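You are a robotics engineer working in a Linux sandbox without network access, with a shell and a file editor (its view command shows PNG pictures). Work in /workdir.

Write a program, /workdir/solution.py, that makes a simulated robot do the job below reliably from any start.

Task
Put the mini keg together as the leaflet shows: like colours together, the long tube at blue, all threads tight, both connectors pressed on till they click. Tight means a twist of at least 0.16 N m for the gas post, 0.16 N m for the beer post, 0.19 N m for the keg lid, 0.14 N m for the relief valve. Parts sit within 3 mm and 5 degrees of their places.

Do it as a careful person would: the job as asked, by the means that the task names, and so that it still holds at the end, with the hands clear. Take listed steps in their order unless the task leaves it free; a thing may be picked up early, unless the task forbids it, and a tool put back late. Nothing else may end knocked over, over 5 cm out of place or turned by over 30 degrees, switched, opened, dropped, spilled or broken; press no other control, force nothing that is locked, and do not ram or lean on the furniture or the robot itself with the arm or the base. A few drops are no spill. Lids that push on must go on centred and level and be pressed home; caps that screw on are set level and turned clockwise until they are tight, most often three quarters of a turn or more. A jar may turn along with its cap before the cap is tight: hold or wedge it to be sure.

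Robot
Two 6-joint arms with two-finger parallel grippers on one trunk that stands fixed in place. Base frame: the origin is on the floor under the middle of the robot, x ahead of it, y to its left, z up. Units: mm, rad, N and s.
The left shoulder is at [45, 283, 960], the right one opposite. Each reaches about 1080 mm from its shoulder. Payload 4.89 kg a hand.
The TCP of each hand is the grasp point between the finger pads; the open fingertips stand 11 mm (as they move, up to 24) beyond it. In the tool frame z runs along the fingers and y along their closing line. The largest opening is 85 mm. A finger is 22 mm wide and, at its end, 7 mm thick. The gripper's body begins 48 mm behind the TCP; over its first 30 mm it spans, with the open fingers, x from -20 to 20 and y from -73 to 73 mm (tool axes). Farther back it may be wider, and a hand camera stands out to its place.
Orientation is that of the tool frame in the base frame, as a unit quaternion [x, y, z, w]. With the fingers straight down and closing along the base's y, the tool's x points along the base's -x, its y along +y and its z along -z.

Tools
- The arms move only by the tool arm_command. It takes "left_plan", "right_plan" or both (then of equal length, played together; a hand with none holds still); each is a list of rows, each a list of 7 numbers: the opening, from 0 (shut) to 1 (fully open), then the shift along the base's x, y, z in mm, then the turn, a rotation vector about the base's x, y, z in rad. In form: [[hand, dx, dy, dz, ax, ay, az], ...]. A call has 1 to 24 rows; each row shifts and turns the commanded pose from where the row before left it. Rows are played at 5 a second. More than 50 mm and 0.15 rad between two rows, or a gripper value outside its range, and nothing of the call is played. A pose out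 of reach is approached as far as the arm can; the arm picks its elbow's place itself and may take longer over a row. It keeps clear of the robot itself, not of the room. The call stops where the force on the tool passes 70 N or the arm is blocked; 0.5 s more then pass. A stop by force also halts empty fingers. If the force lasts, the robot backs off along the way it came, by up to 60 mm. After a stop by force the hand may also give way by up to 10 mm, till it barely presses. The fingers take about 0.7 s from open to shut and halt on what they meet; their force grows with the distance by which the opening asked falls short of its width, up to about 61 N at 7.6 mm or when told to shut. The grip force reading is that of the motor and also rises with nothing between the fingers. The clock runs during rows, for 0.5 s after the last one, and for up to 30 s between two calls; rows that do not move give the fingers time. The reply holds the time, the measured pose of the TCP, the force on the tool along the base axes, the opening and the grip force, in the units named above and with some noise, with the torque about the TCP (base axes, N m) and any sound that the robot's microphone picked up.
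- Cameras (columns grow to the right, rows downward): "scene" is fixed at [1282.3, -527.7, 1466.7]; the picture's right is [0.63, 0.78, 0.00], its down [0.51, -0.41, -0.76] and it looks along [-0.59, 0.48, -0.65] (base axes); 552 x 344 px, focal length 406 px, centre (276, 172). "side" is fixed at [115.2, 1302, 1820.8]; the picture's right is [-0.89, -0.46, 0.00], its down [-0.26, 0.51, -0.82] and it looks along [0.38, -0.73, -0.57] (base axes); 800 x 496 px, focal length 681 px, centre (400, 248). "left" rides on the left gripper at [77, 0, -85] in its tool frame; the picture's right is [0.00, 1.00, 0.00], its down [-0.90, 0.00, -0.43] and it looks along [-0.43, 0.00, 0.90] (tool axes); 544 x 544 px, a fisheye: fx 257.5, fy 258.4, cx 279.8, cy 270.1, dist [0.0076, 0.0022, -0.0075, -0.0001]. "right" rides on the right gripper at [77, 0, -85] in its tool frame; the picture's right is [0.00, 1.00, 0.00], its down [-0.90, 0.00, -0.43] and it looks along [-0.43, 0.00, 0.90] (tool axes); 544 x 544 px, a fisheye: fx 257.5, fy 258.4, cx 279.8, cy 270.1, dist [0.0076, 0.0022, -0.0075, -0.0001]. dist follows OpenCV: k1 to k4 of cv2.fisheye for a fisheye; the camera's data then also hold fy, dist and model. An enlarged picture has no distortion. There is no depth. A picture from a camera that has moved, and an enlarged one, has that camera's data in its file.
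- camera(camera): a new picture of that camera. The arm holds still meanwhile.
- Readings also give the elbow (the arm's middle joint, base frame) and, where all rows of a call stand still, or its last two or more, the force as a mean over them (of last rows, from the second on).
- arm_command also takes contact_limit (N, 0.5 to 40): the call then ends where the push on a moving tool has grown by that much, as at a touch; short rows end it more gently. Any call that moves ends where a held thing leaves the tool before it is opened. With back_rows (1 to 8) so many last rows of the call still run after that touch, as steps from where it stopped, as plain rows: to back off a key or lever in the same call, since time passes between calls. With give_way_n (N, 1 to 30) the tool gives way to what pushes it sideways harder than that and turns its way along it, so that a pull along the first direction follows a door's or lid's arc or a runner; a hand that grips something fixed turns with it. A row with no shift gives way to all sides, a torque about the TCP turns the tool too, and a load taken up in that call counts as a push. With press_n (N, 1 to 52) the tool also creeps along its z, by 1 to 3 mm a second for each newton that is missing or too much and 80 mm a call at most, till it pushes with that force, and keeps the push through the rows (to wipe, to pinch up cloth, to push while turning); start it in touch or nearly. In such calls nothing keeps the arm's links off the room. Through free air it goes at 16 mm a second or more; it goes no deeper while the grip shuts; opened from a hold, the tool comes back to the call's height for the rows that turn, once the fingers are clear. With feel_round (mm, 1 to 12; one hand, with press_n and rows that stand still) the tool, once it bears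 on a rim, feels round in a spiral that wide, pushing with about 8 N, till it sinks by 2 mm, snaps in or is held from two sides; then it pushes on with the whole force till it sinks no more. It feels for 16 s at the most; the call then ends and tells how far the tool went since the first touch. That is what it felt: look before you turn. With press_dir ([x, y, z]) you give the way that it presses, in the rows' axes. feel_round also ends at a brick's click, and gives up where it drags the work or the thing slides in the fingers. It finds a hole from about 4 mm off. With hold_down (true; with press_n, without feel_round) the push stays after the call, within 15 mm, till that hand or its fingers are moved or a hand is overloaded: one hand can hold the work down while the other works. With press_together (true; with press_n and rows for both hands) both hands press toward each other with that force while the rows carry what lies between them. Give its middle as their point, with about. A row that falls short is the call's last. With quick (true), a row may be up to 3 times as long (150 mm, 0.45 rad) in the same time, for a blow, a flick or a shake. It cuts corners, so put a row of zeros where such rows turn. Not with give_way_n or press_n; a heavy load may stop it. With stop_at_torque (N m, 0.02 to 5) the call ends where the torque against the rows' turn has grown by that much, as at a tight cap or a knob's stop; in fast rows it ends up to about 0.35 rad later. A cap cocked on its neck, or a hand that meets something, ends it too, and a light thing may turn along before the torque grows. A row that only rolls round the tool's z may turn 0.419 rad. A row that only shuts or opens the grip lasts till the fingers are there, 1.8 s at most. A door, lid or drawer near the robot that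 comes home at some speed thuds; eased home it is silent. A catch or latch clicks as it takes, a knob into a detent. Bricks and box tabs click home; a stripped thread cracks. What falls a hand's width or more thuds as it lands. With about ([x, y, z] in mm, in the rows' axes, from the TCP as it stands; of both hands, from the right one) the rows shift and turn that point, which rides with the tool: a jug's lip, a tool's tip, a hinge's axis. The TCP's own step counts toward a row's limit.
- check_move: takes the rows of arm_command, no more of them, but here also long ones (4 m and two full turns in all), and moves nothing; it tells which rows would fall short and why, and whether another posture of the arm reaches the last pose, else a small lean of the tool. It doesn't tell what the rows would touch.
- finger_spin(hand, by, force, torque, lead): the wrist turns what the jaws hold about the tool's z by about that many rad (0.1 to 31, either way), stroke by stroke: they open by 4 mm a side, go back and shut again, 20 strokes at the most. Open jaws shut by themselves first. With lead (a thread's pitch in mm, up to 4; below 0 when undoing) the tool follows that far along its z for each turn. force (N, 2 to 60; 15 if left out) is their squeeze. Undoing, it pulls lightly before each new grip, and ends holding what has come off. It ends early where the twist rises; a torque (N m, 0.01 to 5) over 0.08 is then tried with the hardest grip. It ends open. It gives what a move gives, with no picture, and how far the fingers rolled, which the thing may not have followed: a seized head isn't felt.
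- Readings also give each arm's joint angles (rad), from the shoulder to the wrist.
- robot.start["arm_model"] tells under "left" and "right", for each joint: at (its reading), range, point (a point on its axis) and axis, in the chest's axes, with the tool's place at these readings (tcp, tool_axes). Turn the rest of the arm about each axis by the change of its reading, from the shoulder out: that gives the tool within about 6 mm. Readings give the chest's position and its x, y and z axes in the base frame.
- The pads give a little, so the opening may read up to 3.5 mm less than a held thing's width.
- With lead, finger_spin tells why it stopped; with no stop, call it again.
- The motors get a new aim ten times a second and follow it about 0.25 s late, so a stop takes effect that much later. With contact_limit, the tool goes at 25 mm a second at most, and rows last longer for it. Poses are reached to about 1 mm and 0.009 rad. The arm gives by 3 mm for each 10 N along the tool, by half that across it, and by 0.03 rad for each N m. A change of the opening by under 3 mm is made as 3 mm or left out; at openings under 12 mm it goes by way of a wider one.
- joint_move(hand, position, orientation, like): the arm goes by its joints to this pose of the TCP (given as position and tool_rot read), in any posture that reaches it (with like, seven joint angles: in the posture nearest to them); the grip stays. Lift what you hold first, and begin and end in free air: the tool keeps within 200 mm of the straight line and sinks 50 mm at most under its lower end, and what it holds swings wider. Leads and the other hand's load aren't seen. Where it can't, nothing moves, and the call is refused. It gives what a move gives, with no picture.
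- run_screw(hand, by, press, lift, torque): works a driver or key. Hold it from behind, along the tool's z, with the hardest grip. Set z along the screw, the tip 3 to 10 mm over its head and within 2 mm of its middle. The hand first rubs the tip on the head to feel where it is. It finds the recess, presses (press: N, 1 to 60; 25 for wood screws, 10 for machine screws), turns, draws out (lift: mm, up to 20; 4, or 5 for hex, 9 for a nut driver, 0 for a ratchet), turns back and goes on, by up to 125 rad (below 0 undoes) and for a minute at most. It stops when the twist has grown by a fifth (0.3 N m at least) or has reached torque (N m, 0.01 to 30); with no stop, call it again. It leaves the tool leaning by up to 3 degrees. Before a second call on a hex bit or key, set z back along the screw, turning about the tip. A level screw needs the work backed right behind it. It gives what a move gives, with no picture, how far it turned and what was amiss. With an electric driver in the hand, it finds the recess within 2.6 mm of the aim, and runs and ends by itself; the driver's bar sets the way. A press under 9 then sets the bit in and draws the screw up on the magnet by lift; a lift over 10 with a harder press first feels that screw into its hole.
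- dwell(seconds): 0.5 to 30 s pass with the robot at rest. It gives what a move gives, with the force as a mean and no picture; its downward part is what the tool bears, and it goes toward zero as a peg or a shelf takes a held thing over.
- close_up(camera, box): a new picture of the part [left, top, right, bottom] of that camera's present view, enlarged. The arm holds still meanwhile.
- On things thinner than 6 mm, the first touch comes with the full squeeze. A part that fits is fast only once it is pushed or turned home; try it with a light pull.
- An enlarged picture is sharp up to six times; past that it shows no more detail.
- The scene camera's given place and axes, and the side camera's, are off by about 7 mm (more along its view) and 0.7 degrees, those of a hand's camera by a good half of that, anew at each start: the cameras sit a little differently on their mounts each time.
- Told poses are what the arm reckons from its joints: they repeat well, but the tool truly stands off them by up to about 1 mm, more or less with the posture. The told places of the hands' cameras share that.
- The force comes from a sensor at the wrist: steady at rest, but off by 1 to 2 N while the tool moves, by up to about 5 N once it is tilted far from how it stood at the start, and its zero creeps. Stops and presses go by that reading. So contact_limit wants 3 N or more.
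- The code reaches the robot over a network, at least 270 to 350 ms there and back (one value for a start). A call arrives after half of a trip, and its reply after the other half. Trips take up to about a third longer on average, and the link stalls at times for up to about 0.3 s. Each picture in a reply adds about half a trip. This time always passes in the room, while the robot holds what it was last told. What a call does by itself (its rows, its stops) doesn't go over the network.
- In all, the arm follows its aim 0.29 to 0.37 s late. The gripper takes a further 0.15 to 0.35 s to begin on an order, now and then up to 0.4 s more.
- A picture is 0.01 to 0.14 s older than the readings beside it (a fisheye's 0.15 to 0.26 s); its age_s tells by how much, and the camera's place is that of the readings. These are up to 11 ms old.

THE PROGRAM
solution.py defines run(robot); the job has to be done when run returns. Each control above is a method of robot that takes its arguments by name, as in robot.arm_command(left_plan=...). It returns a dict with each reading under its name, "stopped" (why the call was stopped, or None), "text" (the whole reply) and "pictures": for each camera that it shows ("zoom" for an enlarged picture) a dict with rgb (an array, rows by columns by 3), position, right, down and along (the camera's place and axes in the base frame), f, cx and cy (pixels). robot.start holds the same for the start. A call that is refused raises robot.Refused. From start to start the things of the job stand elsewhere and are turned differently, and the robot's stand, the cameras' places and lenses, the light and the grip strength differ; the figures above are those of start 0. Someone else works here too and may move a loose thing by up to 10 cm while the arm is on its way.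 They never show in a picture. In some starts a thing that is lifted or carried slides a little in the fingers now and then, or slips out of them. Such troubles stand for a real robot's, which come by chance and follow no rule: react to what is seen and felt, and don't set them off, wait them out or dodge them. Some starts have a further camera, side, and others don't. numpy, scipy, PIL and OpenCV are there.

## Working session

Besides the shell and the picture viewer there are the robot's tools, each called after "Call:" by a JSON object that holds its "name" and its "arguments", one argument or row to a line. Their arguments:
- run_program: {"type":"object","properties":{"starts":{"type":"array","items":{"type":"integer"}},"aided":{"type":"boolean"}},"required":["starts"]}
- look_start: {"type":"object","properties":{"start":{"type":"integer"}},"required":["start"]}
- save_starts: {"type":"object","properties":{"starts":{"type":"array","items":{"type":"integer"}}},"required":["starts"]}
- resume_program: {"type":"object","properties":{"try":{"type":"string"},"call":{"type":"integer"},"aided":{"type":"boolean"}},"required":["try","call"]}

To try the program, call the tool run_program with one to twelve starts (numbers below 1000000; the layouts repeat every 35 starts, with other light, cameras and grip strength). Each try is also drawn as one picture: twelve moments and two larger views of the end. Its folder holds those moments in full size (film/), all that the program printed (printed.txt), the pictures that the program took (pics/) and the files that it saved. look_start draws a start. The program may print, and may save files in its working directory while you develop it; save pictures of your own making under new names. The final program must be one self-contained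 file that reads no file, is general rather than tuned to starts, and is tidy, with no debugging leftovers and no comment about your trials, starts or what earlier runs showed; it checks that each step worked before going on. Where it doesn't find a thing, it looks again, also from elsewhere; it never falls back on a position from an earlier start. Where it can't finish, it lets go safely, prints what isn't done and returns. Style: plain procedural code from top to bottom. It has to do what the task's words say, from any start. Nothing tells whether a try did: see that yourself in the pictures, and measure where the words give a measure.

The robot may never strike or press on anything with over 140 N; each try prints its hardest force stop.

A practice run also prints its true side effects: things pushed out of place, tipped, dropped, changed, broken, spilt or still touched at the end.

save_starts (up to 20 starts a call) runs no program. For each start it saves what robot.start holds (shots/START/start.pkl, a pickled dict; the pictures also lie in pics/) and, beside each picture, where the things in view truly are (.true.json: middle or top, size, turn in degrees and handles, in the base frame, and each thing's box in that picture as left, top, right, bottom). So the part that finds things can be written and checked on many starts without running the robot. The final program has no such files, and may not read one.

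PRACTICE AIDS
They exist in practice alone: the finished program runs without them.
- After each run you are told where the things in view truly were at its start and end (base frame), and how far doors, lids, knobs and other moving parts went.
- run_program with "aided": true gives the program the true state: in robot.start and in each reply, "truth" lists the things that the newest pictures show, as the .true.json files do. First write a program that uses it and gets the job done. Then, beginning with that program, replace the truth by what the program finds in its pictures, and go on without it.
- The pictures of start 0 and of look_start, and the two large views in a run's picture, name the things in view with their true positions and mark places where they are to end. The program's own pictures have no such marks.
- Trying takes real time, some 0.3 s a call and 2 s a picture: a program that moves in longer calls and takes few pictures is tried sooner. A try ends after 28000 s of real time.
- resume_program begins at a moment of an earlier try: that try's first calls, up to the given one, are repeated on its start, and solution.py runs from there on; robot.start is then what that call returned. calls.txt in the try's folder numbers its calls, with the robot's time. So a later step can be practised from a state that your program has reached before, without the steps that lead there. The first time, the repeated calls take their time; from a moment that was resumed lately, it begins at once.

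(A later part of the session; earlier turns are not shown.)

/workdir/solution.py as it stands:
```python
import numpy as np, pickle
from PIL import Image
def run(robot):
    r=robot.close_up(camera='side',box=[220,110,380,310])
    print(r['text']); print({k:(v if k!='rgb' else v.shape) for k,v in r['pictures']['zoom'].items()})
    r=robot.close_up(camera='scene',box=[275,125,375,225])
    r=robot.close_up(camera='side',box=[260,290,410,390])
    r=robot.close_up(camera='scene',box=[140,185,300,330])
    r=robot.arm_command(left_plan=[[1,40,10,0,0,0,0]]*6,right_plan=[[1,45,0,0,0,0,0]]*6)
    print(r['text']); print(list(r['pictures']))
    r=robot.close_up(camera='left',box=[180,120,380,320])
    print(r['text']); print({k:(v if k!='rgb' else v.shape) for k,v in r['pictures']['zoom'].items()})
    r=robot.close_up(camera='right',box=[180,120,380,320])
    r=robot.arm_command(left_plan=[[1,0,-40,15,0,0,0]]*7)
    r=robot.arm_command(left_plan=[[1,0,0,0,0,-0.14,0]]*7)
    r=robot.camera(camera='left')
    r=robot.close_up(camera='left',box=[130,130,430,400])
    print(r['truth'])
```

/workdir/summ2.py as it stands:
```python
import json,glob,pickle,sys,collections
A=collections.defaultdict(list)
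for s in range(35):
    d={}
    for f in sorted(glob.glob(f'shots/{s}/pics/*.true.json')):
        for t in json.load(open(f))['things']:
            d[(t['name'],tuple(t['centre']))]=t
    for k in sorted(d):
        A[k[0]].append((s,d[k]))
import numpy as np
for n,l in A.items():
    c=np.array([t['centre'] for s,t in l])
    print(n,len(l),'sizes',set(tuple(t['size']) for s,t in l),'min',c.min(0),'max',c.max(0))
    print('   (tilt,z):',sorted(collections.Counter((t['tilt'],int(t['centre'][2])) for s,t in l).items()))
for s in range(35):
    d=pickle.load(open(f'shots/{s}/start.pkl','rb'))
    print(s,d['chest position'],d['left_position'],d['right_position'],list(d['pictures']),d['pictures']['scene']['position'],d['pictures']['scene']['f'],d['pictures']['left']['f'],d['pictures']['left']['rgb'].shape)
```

```bash
cd /workdir; ls -R runs/003_start0; cat runs/003_start0/calls.txt; head -c 3000 runs/003_start0/printed.txt; sed -i "s/tuple(t\['size'\])/tuple(t.get('size',[]))/; s/t\['tilt'\]/t.get('tilt')/" summ2.py; python3 summ2.py | tail -42
```

```text
runs/003_start0:
calls.txt
film
film.png
pics
printed.txt
solution.py

runs/003_start0/film:
00_0s.png
01_0s.png
02_5s.png
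03_5s.png
04_5s.png
05_5s.png
06_10s.png
07_10s.png
08_10s.png
09_10s.png
10_11s.png
11_11s.png

runs/003_start0/pics:
000_left.json
000_left.png
000_right.json
000_right.png
000_scene.json
000_scene.png
000_side.json
000_side.png
001_zoom.json
001_zoom.png
002_zoom.json
002_zoom.png
003_zoom.json
003_zoom.png
004_zoom.json
004_zoom.png
006_zoom.json
006_zoom.png
007_zoom.json
007_zoom.png
011_left.json
011_left.png
013_zoom.json
013_zoom.png
1 0.2 s close_up
2 0.8 s close_up
3 1.3 s close_up
4 1.9 s close_up
5 4.3 s arm_command
6 4.6 s close_up
7 5.1 s close_up
8 7.5 s arm_command
9 10.0 s arm_command
10 10.4 s camera
11 10.9 s close_up
2.48 times; it has an f, cx and cy of its own
{'position': array([ 115.2, 1302. , 1820.8]), 'right': array([-0.8867, -0.4624,  0.    ]), 'down': array([-0.2634,  0.505 , -0.8219]), 'along': array([ 0.3801, -0.7288, -0.5696]), 'f': 1689.8, 'cx': 648.0, 'cy': 342.2, 'age_s': 0.026, 'rgb': (496, 800, 3)}
time_s: 4.3
left_position: [809.3, 288.6, 1036.8]
left_tool_rot: [0.0, 1.0, -0.001, 0.0]
left_wrist_force: [0.4, -0.5, 0.6]
left_wrist_torque: [0.05, 0.08, 0.0]
left_gripper_width: 85.2
left_gripper_force: 0.0
left_joint angles: [-0.003, 0.651, 0.0, 0.967, 1.618, 1.569, -0.003]
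left_elbow: [318.1, 414.0, 1298.1]
right_position: [804.1, -287.1, 1051.4]
right_tool_rot: [0.0, 1.0, 0.0, -0.002]
right_wrist_force: [0.2, 0.0, 0.0]
right_wrist_torque: [0.01, 0.01, 0.0]
right_gripper_width: 85.2
right_gripper_force: 0.1
right_joint angles: [-0.002, 0.637, 0.0, 0.953, 1.588, 1.571, -0.002]
right_elbow: [313.1, -413.0, 1302.0]
left joints allow a turn about the tool's z of: [2.967, -2.967]
right joints allow a turn about the tool's z of: [2.967, -2.967]
chest position: [-0.0, -0.1, 959.9]
chest axes: [[1.0, 0.0, 0.0002], [0.0, 1.0, 0.0], [-0.0002, 0.0, 1.0]]
[]
2.27 times; it has an f, cx and cy of its own
{'position': array([ 731.8,  288.7, 1121.4]), 'right': array([ 3.e-04,  1.e+00, -8.e-04]), 'down': array([9.024e-01, 1.000e-04, 4.309e-01]), 'along': array([ 4.309e-01, -9.000e-04, -9.024e-01]), 'f': 585.2, 'cx': 271.2, 'cy': 415.1, 'age_s': 0.237, 'rgb': (544, 544, 3)}
[{'name': 'mini keg', 'centre': [779.0, 29.0, 817.0], 'size': [174.0, 174.0, 154.0], 'yaw': 40.0, 'tilt': 0, 'foot_top_z': [740.0, 894.0]}, {'name': 'short dip tube', 'centre': [917.0, 303.0, 770.0], 'size': [14.0, 12.0, 43.0], 'yaw': 114.0, 'tilt': 0, 'foot_top_z': [749.0, 792.0]}, {'name': 'poppet', 'centre': [632.0, 366.0, 745.0], 'size': [9.0, 9.0, 30.0], 'yaw': -21.0, 'tilt': 90, 'foot_top_z': [739.0, 750.0]}, {'name': 'long dip tube', 'centre': [867.0, -308.0, 819.0], 'size': [14.0, 12.0, 141.0], 'yaw': -91.0, 'tilt': 0, 'foot_top_z': [749.0, 890.0]}, {'name': 'poppet', 'centre': [821.0, -223.0, 754.0], 'size': [9.0, 9.0, 30.0], 'yaw': 96.0, 'tilt': 90, 'foot_top_z': [748.0, 759.0]}, {'name': 'gas post', 'centre': [945.0, 352.0, 753.0], 'size': [27.0, 27.0, 43.0], 'yaw': -22.0, 'tilt': 90, 'foot_top_z': [735.0, 771.0]}, {'name': 'gas connector', 'centre': [667.0, 299.0, 759.0], 'size':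 [31.0, 50.0, 42.0], 'yaw': -128.0, 'tilt': 94, 'foot_top_z': [734.0, 784.0]}, {'name': 'beer post', 'centre': [650.0, -161.0, 753.0], 'size': [27.0, 27.0, 43.0], 'yaw': 114.0, 'tilt': 90, 'foot_top_z': [735.0, 771.0]}, {'name': 'beer connector', 'centre': [666.0, -358.0, 756.0], 'size': [31.0, 50.0, 42.0], 'yaw': -118.0, 'tilt': 114, 'foot_top_z': [725.0, 786.0]}, {'name': 'keg lid', 'centre': [779.0, 240.0, 764.0], 'size': [58.0, 58.0, 30.0], 'yaw': -52.0, 'tilt': 0, 'foot_top_z': [749.0, 779.0]}, {'name': 'relief valve', 'centre': [957.0, -271.0, 753.0], 'size': [25.0, 25.0, 26.0], 'yaw': -53.0, 'tilt'   (tilt,z): [((0, 761), 9), ((0, 770), 24), ((87, 745), 2)]
sponge 6 sizes {(95.0, 65.0, 32.0)} min [  15. -919.  836.] max [ 660. -690.  836.]
   (tilt,z): [((0, 836), 6)]
pastry ball 4 sizes {(52.0, 52.0, 33.0)} min [  -77. -1061.   836.] max [   7. -976.  836.]
   (tilt,z): [((0, 836), 4)]
kitchen scale tare button 1 sizes {()} min [ 365. -714.  839.] max [ 365. -714.  839.]
   (tilt,z): [((None, 839), 1)]
0 [0.1, -0.1, 959.9] [569.8, 228.5, 1036.3] [534.6, -287.2, 1051.1] ['scene', 'right', 'left', 'side'] [1282.3 -527.7 1466.7] 405.9 257.5 (544, 544, 3)
1 [0.0, 0.0, 960.0] [526.9, 190.4, 1030.7] [570.6, -261.9, 1115.8] ['scene', 'right', 'left', 'side'] [1339.7  104.9 1571.1] 419.5 257.5 (544, 544, 3)
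2 [0.1, -0.2, 959.8] [539.6, 151.1, 1062.6] [648.2, -279.9, 1046.5] ['scene', 'right', 'left', 'side'] [ 215.9 1063.7 1569. ] 472.6 257.5 (544, 544, 3)
3 [0.0, 0.1, 960.0] [533.3, 171.3, 1070.9] [528.9, -186.1, 1082.0] ['scene', 'right', 'left', 'side'] [ 526.9 -631.1 1549. ] 377.5 257.5 (544, 544, 3)
4 [-0.1, -0.0, 959.8] [517.5, 216.1, 1101.9] [504.0, -244.4, 1099.4] ['scene', 'right', 'left', 'side'] [ 478.6 -660.3 1508.1] 356.3 257.5 (544, 544, 3)
5 [0.0, -0.2, 959.8] [567.9, 343.4, 1081.6] [638.7, -306.6, 1034.7] ['scene', 'right', 'left', 'side'] [1329.   480.9 1540.3] 413.4 257.5 (544, 544, 3)
6 [-0.1, 0.1, 959.8] [656.1, 188.0, 1036.5] [526.9, -191.1, 1046.7] ['scene', 'right', 'left', 'side'] [ 545.4 -591.3 1616.6] 405.2 257.5 (544, 544, 3)
7 [-0.0, 0.1, 960.0] [684.2, 300.0, 1068.0] [645.9, -247.6, 1063.1] ['scene', 'right', 'left', 'side'] [ 683.7 -528.8 1675.1] 344.8 257.5 (544, 544, 3)
8 [-0.1, -0.0, 960.0] [636.5, 200.0, 1045.2] [520.2, -207.7, 1114.5] ['scene', 'right', 'left', 'side'] [ 629.9 -569.8 1599.9] 355.6 257.5 (544, 544, 3)
9 [0.0, -0.1, 960.3] [599.0, 276.8, 1100.2] [521.4, -285.1, 1080.9] ['scene', 'right', 'left', 'side'] [ 619.3 -826.3 1863.6] 447.2 257.5 (544, 544, 3)
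10 [-0.1, -0.2, 960.0] [584.8, 232.9, 1043.9] [630.9, -338.8, 1075.2] ['scene', 'right', 'left', 'side'] [1185.2  320.7 1661.6] 336.9 257.5 (544, 544, 3)
11 [-0.1, 0.1, 960.0] [607.6, 158.6, 1096.6] [513.1, -225.4, 1109.8] ['scene', 'right', 'left', 'side'] [ 533.1 -745.9 1451.1] 360.6 257.5 (544, 544, 3)
12 [0.0, 0.0, 960.0] [536.6, 163.5, 1046.0] [609.5, -290.5, 1073.5] ['scene', 'right', 'left', 'side'] [ 543.6  583.8 1646. ] 356.8 257.5 (544, 544, 3)
13 [0.1, -0.0, 960.0] [602.1, 289.5, 1089.3] [575.5, -205.5, 1069.9] ['scene', 'right', 'left', 'side'] [ 891.3 -477.8 1682.2] 332.8 257.5 (544, 544, 3)
14 [0.1, -0.1, 960.0] [511.7, 229.1, 1109.7] [512.1, -227.7, 1100.2] ['scene', 'right', 'left', 'side'] [1281.2   90.4 1671.5] 402.9 257.5 (544, 544, 3)
15 [0.1, 0.0, 959.8] [492.8, 268.2, 1062.0] [672.3, -224.0, 1043.0] ['scene', 'right', 'left', 'side'] [ 400.4  828.6 1899.8] 472.6 257.5 (544, 544, 3)
16 [0.1, -0.2, 960.0] [607.6, 144.0, 1029.9] [508.9, -344.4, 1117.4] ['scene', 'right', 'left', 'side'] [1289.7  220.2 1645.4] 356.4 257.5 (544, 544, 3)
17 [-0.1, -0.1, 960.2] [511.4, 229.1, 1109.9] [507.3, -238.7, 1037.3] ['scene', 'right', 'left', 'side'] [ 209.4 -633.7 1875.4] 472.6 257.5 (544, 544, 3)
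18 [-0.2, 0.1, 960.1] [527.5, 189.8, 1043.7] [530.2, -297.2, 1063.9] ['scene', 'right', 'left', 'side'] [ 511.8  678.2 1576.9] 396.1 257.5 (544, 544, 3)
19 [0.0, 0.1, 960.1] [643.4, 237.9, 1037.5] [622.7, -332.5, 1080.8] ['scene', 'right', 'left', 'side'] [ 481.1  737.9 1926.4] 472.6 257.5 (544, 544, 3)
20 [0.1, 0.0, 959.9] [531.2, 177.4, 1059.7] [531.3, -178.5, 1078.3] ['scene', 'right', 'left', 'side'] [ 601.8 -727.9 1416.1] 368.9 257.5 (544, 544, 3)
21 [-0.0, -0.1, 960.0] [569.1, 231.6, 1109.6] [571.3, -252.3, 1096.4] ['scene', 'right', 'left', 'side'] [ 511.2  978.3 1796.2] 472.6 257.5 (544, 544, 3)
22 [0.0, -0.0, 959.9] [605.4, 183.6, 1077.3] [570.4, -363.2, 1129.6] ['scene', 'right', 'left', 'side'] [ 641.   744.6 1415.8] 375.1 257.5 (544, 544, 3)
23 [-0.2, 0.0, 960.1] [559.0, -40.0, 1037.6] [208.0, -913.9, 1050.1] ['scene', 'right', 'left', 'side'] [  933.5 -1280.2  1936.4] 472.6 257.5 (544, 544, 3)
24 [0.2, -0.0, 960.1] [573.8, 246.0, 1079.4] [674.9, -347.9, 1049.7] ['scene', 'right', 'left', 'side'] [ 650.9  759.3 1965.6] 472.6 257.5 (544, 544, 3)
25 [0.1, -0.0, 960.0] [675.6, 236.8, 1040.0] [613.4, -258.3, 1122.5] ['scene', 'right', 'left', 'side'] [  493.5 -1064.6  1634.4] 472.6 257.5 (544, 544, 3)
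26 [-0.1, 0.0, 959.9] [397.9, 617.7, 1034.4] [590.4, -182.4, 1046.5] ['scene', 'right', 'left', 'side'] [ 320.6  776.4 1641. ] 472.6 257.5 (544, 544, 3)
27 [0.1, -0.1, 960.0] [549.6, 111.7, 1065.3] [515.6, -318.6, 1077.7] ['scene', 'right', 'left', 'side'] [ 290.5 -736.5 1955.8] 456.2 257.5 (544, 544, 3)
28 [0.2, -0.2, 960.0] [631.7, 304.7, 1112.7] [512.5, -226.7, 1061.5] ['scene', 'right', 'left', 'side'] [ 617.1 -567.5 1599.6] 372.9 257.5 (544, 544, 3)
29 [0.0, -0.1, 960.1] [535.1, 167.2, 1114.5] [569.8, -310.7, 1064.9] ['scene', 'right', 'left', 'side'] [ 306.   667.2 1392.8] 442.0 257.5 (544, 544, 3)
30 [-0.1, -0.0, 960.3] [550.7, 313.1, 1050.1] [531.1, -178.7, 1125.7] ['scene', 'right', 'left', 'side'] [ 402.1  544.6 1701.2] 386.3 257.5 (544, 544, 3)
31 [0.0, 0.1, 959.9] [559.9, -22.1, 1048.2] [207.2, -923.7, 1032.5] ['scene', 'right', 'left', 'side'] [ 556.4  161.6 1764.2] 366.6 257.5 (544, 544, 3)
32 [0.1, 0.1, 959.9] [511.6, 228.2, 1119.3] [549.6, -285.2, 1072.4] ['scene', 'right', 'left', 'side'] [ 547.1  599.4 1549.5] 394.5 257.5 (544, 544, 3)
33 [-0.1, 0.1, 960.1] [640.2, 181.0, 1052.2] [549.9, -381.3, 1036.1] ['scene', 'right', 'left', 'side'] [ 313.  -703.6 1928. ] 472.6 257.5 (544, 544, 3)
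34 [-0.2, -0.1, 960.1] [545.5, 129.4, 1042.8] [566.7, -257.8, 1081.7] ['scene', 'right', 'left', 'side'] [ 617.3 -783.8 1555.7] 363.3 257.5 (544, 544, 3)
```

View /workdir/runs/003_start0/film.png

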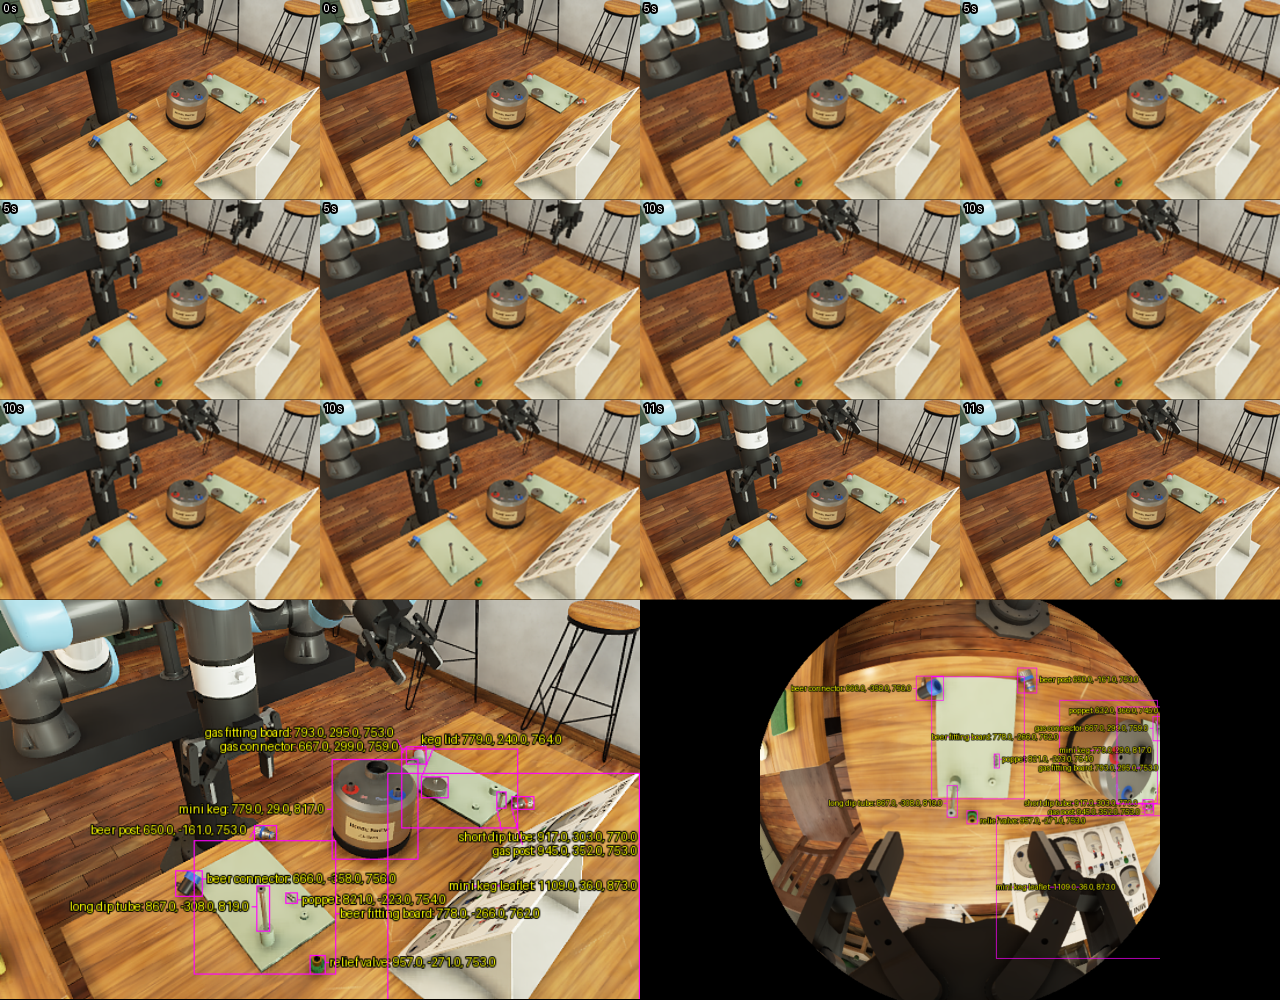

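View /workdir/runs/003_start0/pics/013_zoom.png

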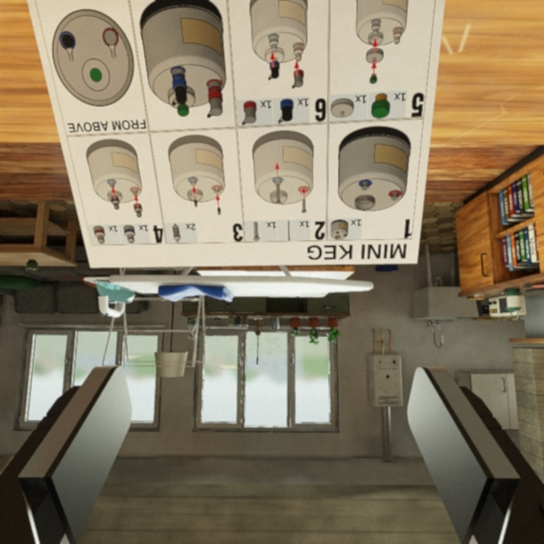

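View /workdir/runs/003_start0/pics/001_zoom.png

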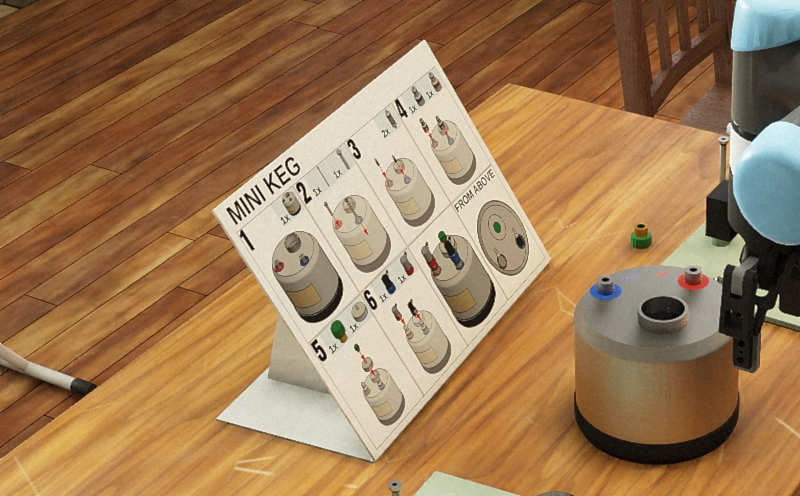

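```bash
cd /workdir; cat > mont.py <<'E'
import sys
from PIL import Image, ImageDraw
def mont(out,files,cols=3,size=None):
    ims=[Image.open(f).convert('RGB') if isinstance(f,str) else Image.fromarray(f) for f in files]
    if size: ims=[i.resize((size,int(i.height*size/i.width)),Image.LANCZOS) for i in ims]
    w=max(i.width for i in ims);h=max(i.height for i in ims)
    rows=(len(ims)+cols-1)//cols
    M=Image.new('RGB',(w*cols,h*rows))
    for k,i in enumerate(ims):
        M.paste(i,((k%cols)*w,(k//cols)*h))
        if isinstance(files[k],str): ImageDraw.Draw(M).text(((k%cols)*w+3,(k//cols)*h+3),files[k].replace('/pics/',' ').replace('runs/','').replace('.png',''),fill=(255,255,0))
    M.save(out)
if __name__=='__main__':
    mont(sys.argv[1],sys.argv[4:],int(sys.argv[2]),int(sys.argv[3]) or None)
E
python3 mont.py pics/m.png 3 544 runs/003_start0/pics/00[23467]_zoom.png runs/003_start0/pics/011_left.png
```

```text
(no output)
```

View /workdir/pics/m.png

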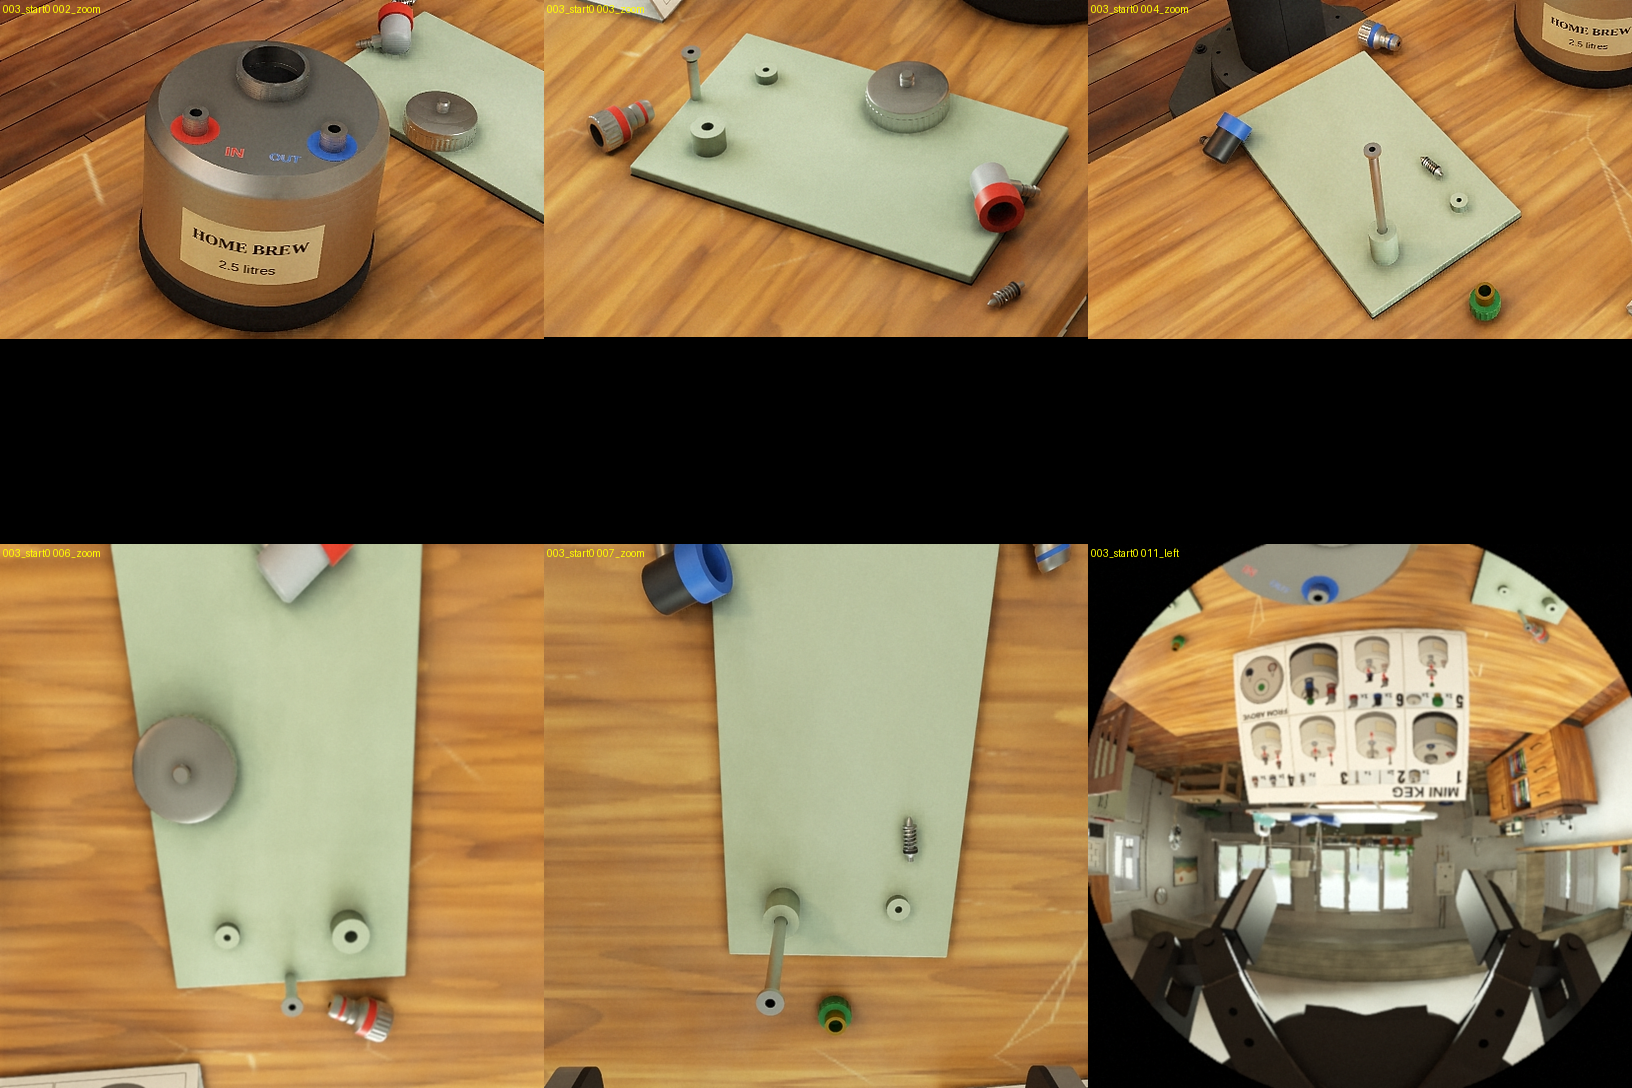

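```bash
cd /workdir; mkdir -p dev; cat > dev/base.py <<'E'
import numpy as np, pickle, cv2, time
from scipy.spatial.transform import Rotation as Rot
from PIL import Image
def proj(cam,P):
    P=np.asarray(P,float)-cam['position']
    x,y,z=P@np.array(cam['right']),P@np.array(cam['down']),P@np.array(cam['along'])
    if cam.get('model')=='fisheye':
        r=np.hypot(x,y); th=np.arctan2(r,z); k=cam['dist']
        td=th*(1+k[0]*th**2+k[1]*th**4+k[2]*th**6+k[3]*th**8)
        s=td/np.maximum(r,1e-9)
        return np.stack([cam['cx']+cam['f']*s*x,cam['cy']+cam['fy']*s*y],-1)
    return np.stack([cam['cx']+cam['f']*x/z,cam['cy']+cam.get('fy',cam['f'])*y/z],-1)
DOWN=Rot.from_quat([0,1,0,0]).as_matrix()
def Rz(a): return Rot.from_rotvec([0,0,np.radians(a)]).as_matrix()
def Ry(a): return Rot.from_rotvec([0,np.radians(a),0]).as_matrix()
def Rx(a): return Rot.from_rotvec([np.radians(a),0,0]).as_matrix()
S={}
def init(robot):
    S['robot']=robot; S['r']=robot.start; S['grip']={'left':1,'right':1}
def pose(h): return np.array(S['r'][h+'_position']),Rot.from_quat(S['r'][h+'_tool_rot']).as_matrix()
def go(h,p,R=None,g=None,**kw):
    p0,R0=pose(h)
    if R is None: R=R0
    if g is not None: S['grip'][h]=g
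    d=np.array(p)-p0; w=Rot.from_matrix(R@R0.T).as_rotvec()
    n=int(max(1,np.ceil(max(np.linalg.norm(d)/45,np.linalg.norm(w)/0.14))))
    rows=[[S['grip'][h],*(d/n),*(w/n)]]*n
    for i in range(0,n,24):
        S['r']=S['robot'].arm_command(**{h+'_plan':[[float(x) for x in r] for r in rows[i:i+24]]},**kw)
        if S['r']['stopped']: print('STOP',S['r']['stopped']); break
    return S['r']
def zoom(cam,name,P,half):
    u,v=proj(cam,P)
    return S['robot'].close_up(camera=name,box=[int(u-half),int(v-half),int(u+half),int(v+half)])
E
cat dev/base.py > solution.py; cat >> solution.py <<'E'
def run(robot):
    init(robot)
    t=time.time()
    go('left',[930,30,1010],Ry(-85)@DOWN)
    c=robot.camera(camera='left')['pictures']['left']
    for z,x in ((930,1095),(810,1040)):
        for y in (190,90,-15,-120):
            zoom(c,'left',[x-(y-36)*0.087,y,z],62)
    print('time',time.time()-t)
    go('left',[600,300,1100],DOWN)
    for t in robot.start['truth']:
        if max(t['size'])<60:
            r=zoom(robot.start['pictures']['side'],'side',t['centre'],20)
            print(t['name'],r['text'])
E
```

```text
(no output)
```

Call:
{"name": "run_program", "arguments": {
  "starts": [0],
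  "aided": true
}}

```text
start 0: the program crashed; ended at 6 s after 7 calls; force stops 0; side effects: wj keg is still touched; picture: runs/004_start0/film.png
truly, at the start (base frame, mm): mini keg middle [779.0, 29.0, 817.0], turned 40.0 degrees; short dip tube middle [917.0, 303.0, 770.0], turned 114.0 degrees; poppet middle [632.0, 366.0, 745.0], turned -21.0 degrees; long dip tube middle [867.0, -308.0, 819.0], turned -91.0 degrees; poppet middle [821.0, -223.0, 754.0], turned 96.0 degrees; gas post middle [945.0, 352.0, 753.0], turned -22.0 degrees; gas connector middle [667.0, 299.0, 759.0], turned -128.0 degrees; beer post middle [650.0, -161.0, 753.0], turned 114.0 degrees; beer connector middle [666.0, -358.0, 756.0], turned -118.0 degrees; keg lid middle [779.0, 240.0, 764.0], turned -52.0 degrees; relief valve middle [957.0, -271.0, 753.0], turned -53.0 degrees; gas fitting board middle [793.0, 295.0, 753.0], turned -86.0 degrees; beer fitting board middle [778.0, -266.0, 762.0], turned -91.0 degrees
truly, at the end (base frame, mm): mini keg middle [779.0, 29.0, 817.0], turned 40.0 degrees; short dip tube middle [917.0, 303.0, 770.0], turned 114.0 degrees; poppet middle [632.0, 366.0, 745.0], turned -21.0 degrees; long dip tube middle [867.0, -308.0, 819.0], turned -91.0 degrees; poppet middle [821.0, -223.0, 754.0], turned 96.0 degrees; gas post middle [945.0, 352.0, 753.0], turned -22.0 degrees; gas connector middle [667.0, 299.0, 759.0], turned -128.0 degrees; beer post middle [650.0, -161.0, 753.0], turned 114.0 degrees; beer connector middle [666.0, -358.0, 756.0], turned -118.0 degrees; keg lid middle [779.0, 240.0, 764.0], turned -52.0 degrees; relief valve middle [957.0, -271.0, 753.0], turned -53.0 degrees; mini keg leaflet middle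 [1109.0, 36.0, 873.0], turned -85.0 degrees; beer fitting board middle [778.0, -266.0, 762.0], turned -91.0 degrees; gas fitting board middle [793.0, 295.0, 753.0], turned -86.0 degrees
Traceback (most recent call last):
  File "solution.py", line 42, in run
    zoom(c,'left',[x-(y-36)*0.087,y,z],62)
    ~~~~^^^^^^^^^^^^^^^^^^^^^^^^^^^^^^^^^^
  File "solution.py", line 34, in zoom
    return S['robot'].close_up(camera=name,box=[int(u-half),int(v-half),int(u+half),int(v+half)])
           ~~~~~~~~~~~~~~~~~~~^^^^^^^^^^^^^^^^^^^^^^^^^^^^^^^^^^^^^^^^^^^^^^^^^^^^^^^^^^^^^^^^^^^
Refused: -12 is not a number from 0 to 544
```

View /workdir/runs/004_start0/film/11_6s.png

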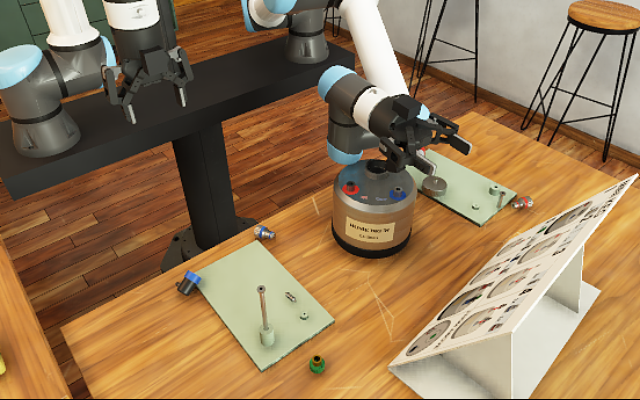

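```bash
cd /workdir; ls runs/004_start0/film; python3 - <<'E'
s=open('dev/base.py').read()
s=s.replace("""    return S['robot'].close_up(""","""    H,W=cam['rgb'].shape[:2]
    u=np.clip(u,half,W-half); v=np.clip(v,half,H-half)
    return S['robot'].close_up(""")
open('dev/base.py','w').write(s)
E
cat dev/base.py > solution.py; cat >> solution.py <<'E'
def run(robot):
    init(robot)
    t=time.time()
    for t in robot.start['truth']:
        if max(t['size'])<60:
            c='side' if t['centre'][1]>0 else 'scene'
            r=zoom(robot.start['pictures'][c],c,t['centre'],20)
            print(t['name'],r['text'])
    t=time.time()
    go('left',[900,30,1020],Ry(-70)@DOWN)
    c=robot.camera(camera='left')['pictures']['left']
    for z,x in ((930,1095),(810,1040)):
        for y in (190,90,-15,-120):
            zoom(c,'left',[x-(y-36)*0.087,y,z],62)
    print('time',time.time()-t)
E
```

```text
00_0s.png
01_0s.png
02_0s.png
03_5s.png
04_5s.png
05_5s.png
06_5s.png
07_5s.png
08_5s.png
09_6s.png
10_6s.png
11_6s.png
```

Call:
{"name": "run_program", "arguments": {
  "starts": [0],
  "aided": true
}}

```text
start 0: the program ran to its end; ended at 13 s after 19 calls; force stops 0; side effects: none; picture: runs/005_start0/film.png
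truly, at the start (base frame, mm): mini keg middle [779.0, 29.0, 817.0], turned 40.0 degrees; short dip tube middle [917.0, 303.0, 770.0], turned 114.0 degrees; poppet middle [632.0, 366.0, 745.0], turned -21.0 degrees; long dip tube middle [867.0, -308.0, 819.0], turned -91.0 degrees; poppet middle [821.0, -223.0, 754.0], turned 96.0 degrees; gas post middle [945.0, 352.0, 753.0], turned -22.0 degrees; gas connector middle [667.0, 299.0, 759.0], turned -128.0 degrees; beer post middle [650.0, -161.0, 753.0], turned 114.0 degrees; beer connector middle [666.0, -358.0, 756.0], turned -118.0 degrees; keg lid middle [779.0, 240.0, 764.0], turned -52.0 degrees; relief valve middle [957.0, -271.0, 753.0], turned -53.0 degrees; gas fitting board middle [793.0, 295.0, 753.0], turned -86.0 degrees; beer fitting board middle [778.0, -266.0, 762.0], turned -91.0 degrees
truly, at the end (base frame, mm): mini keg middle [779.0, 29.0, 817.0], turned 40.0 degrees; short dip tube middle [917.0, 303.0, 770.0], turned 114.0 degrees; poppet middle [632.0, 366.0, 745.0], turned -21.0 degrees; long dip tube middle [867.0, -308.0, 819.0], turned -91.0 degrees; poppet middle [821.0, -223.0, 754.0], turned 96.0 degrees; gas post middle [945.0, 352.0, 753.0], turned -22.0 degrees; gas connector middle [667.0, 299.0, 759.0], turned -128.0 degrees; beer post middle [650.0, -161.0, 753.0], turned 114.0 degrees; beer connector middle [666.0, -358.0, 756.0], turned -118.0 degrees; keg lid middle [779.0, 240.0, 764.0], turned -52.0 degrees; relief valve middle [957.0, -271.0, 753.0], turned -53.0 degrees; mini keg leaflet middle [1109.0, 36.0, 873.0], turned -85.0 degrees; beer fitting board middle [778.0, -266.0, 762.0], turned -91.0 degrees; gas fitting board middle [793.0, 295.0, 753.0], turned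 -86.0 degrees
short dip tube 12.40 times; it has an f, cx and cy of its own
poppet 12.40 times; it has an f, cx and cy of its own
poppet 8.60 times; it has an f, cx and cy of its own
gas post 12.40 times; it has an f, cx and cy of its own
gas connector 12.40 times; it has an f, cx and cy of its own
beer post 8.60 times; it has an f, cx and cy of its own
beer connector 8.60 times; it has an f, cx and cy of its own
keg lid 12.40 times; it has an f, cx and cy of its own
relief valve 8.60 times; it has an f, cx and cy of its own
time 10.502150774002075
```

```bash
cd /workdir; ls runs/005_start0/pics/*zoom.png | tr '\n' ' '; python3 - <<'E'
import glob,numpy as np
from PIL import Image
from mont import mont
f=sorted(glob.glob('runs/005_start0/pics/*zoom.png'))
mont('pics/m.png',[np.array(Image.open(x).convert('RGB'))[::-1,::-1].copy() for x in f[9:]],4,480)
ims=[]
for x in f[:9]:
    a=np.array(Image.open(x).convert('RGB')); h,w=a.shape[:2]; ims.append(a[:,(w-h)//2:(w+h)//2].copy())
mont('pics/m2.png',ims,5,330)
E
```

```text
runs/005_start0/pics/001_zoom.png runs/005_start0/pics/002_zoom.png runs/005_start0/pics/003_zoom.png runs/005_start0/pics/004_zoom.png runs/005_start0/pics/005_zoom.png runs/005_start0/pics/006_zoom.png runs/005_start0/pics/007_zoom.png runs/005_start0/pics/008_zoom.png runs/005_start0/pics/009_zoom.png runs/005_start0/pics/013_zoom.png runs/005_start0/pics/014_zoom.png runs/005_start0/pics/015_zoom.png runs/005_start0/pics/016_zoom.png runs/005_start0/pics/017_zoom.png runs/005_start0/pics/018_zoom.png runs/005_start0/pics/019_zoom.png runs/005_start0/pics/020_zoom.png 
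```

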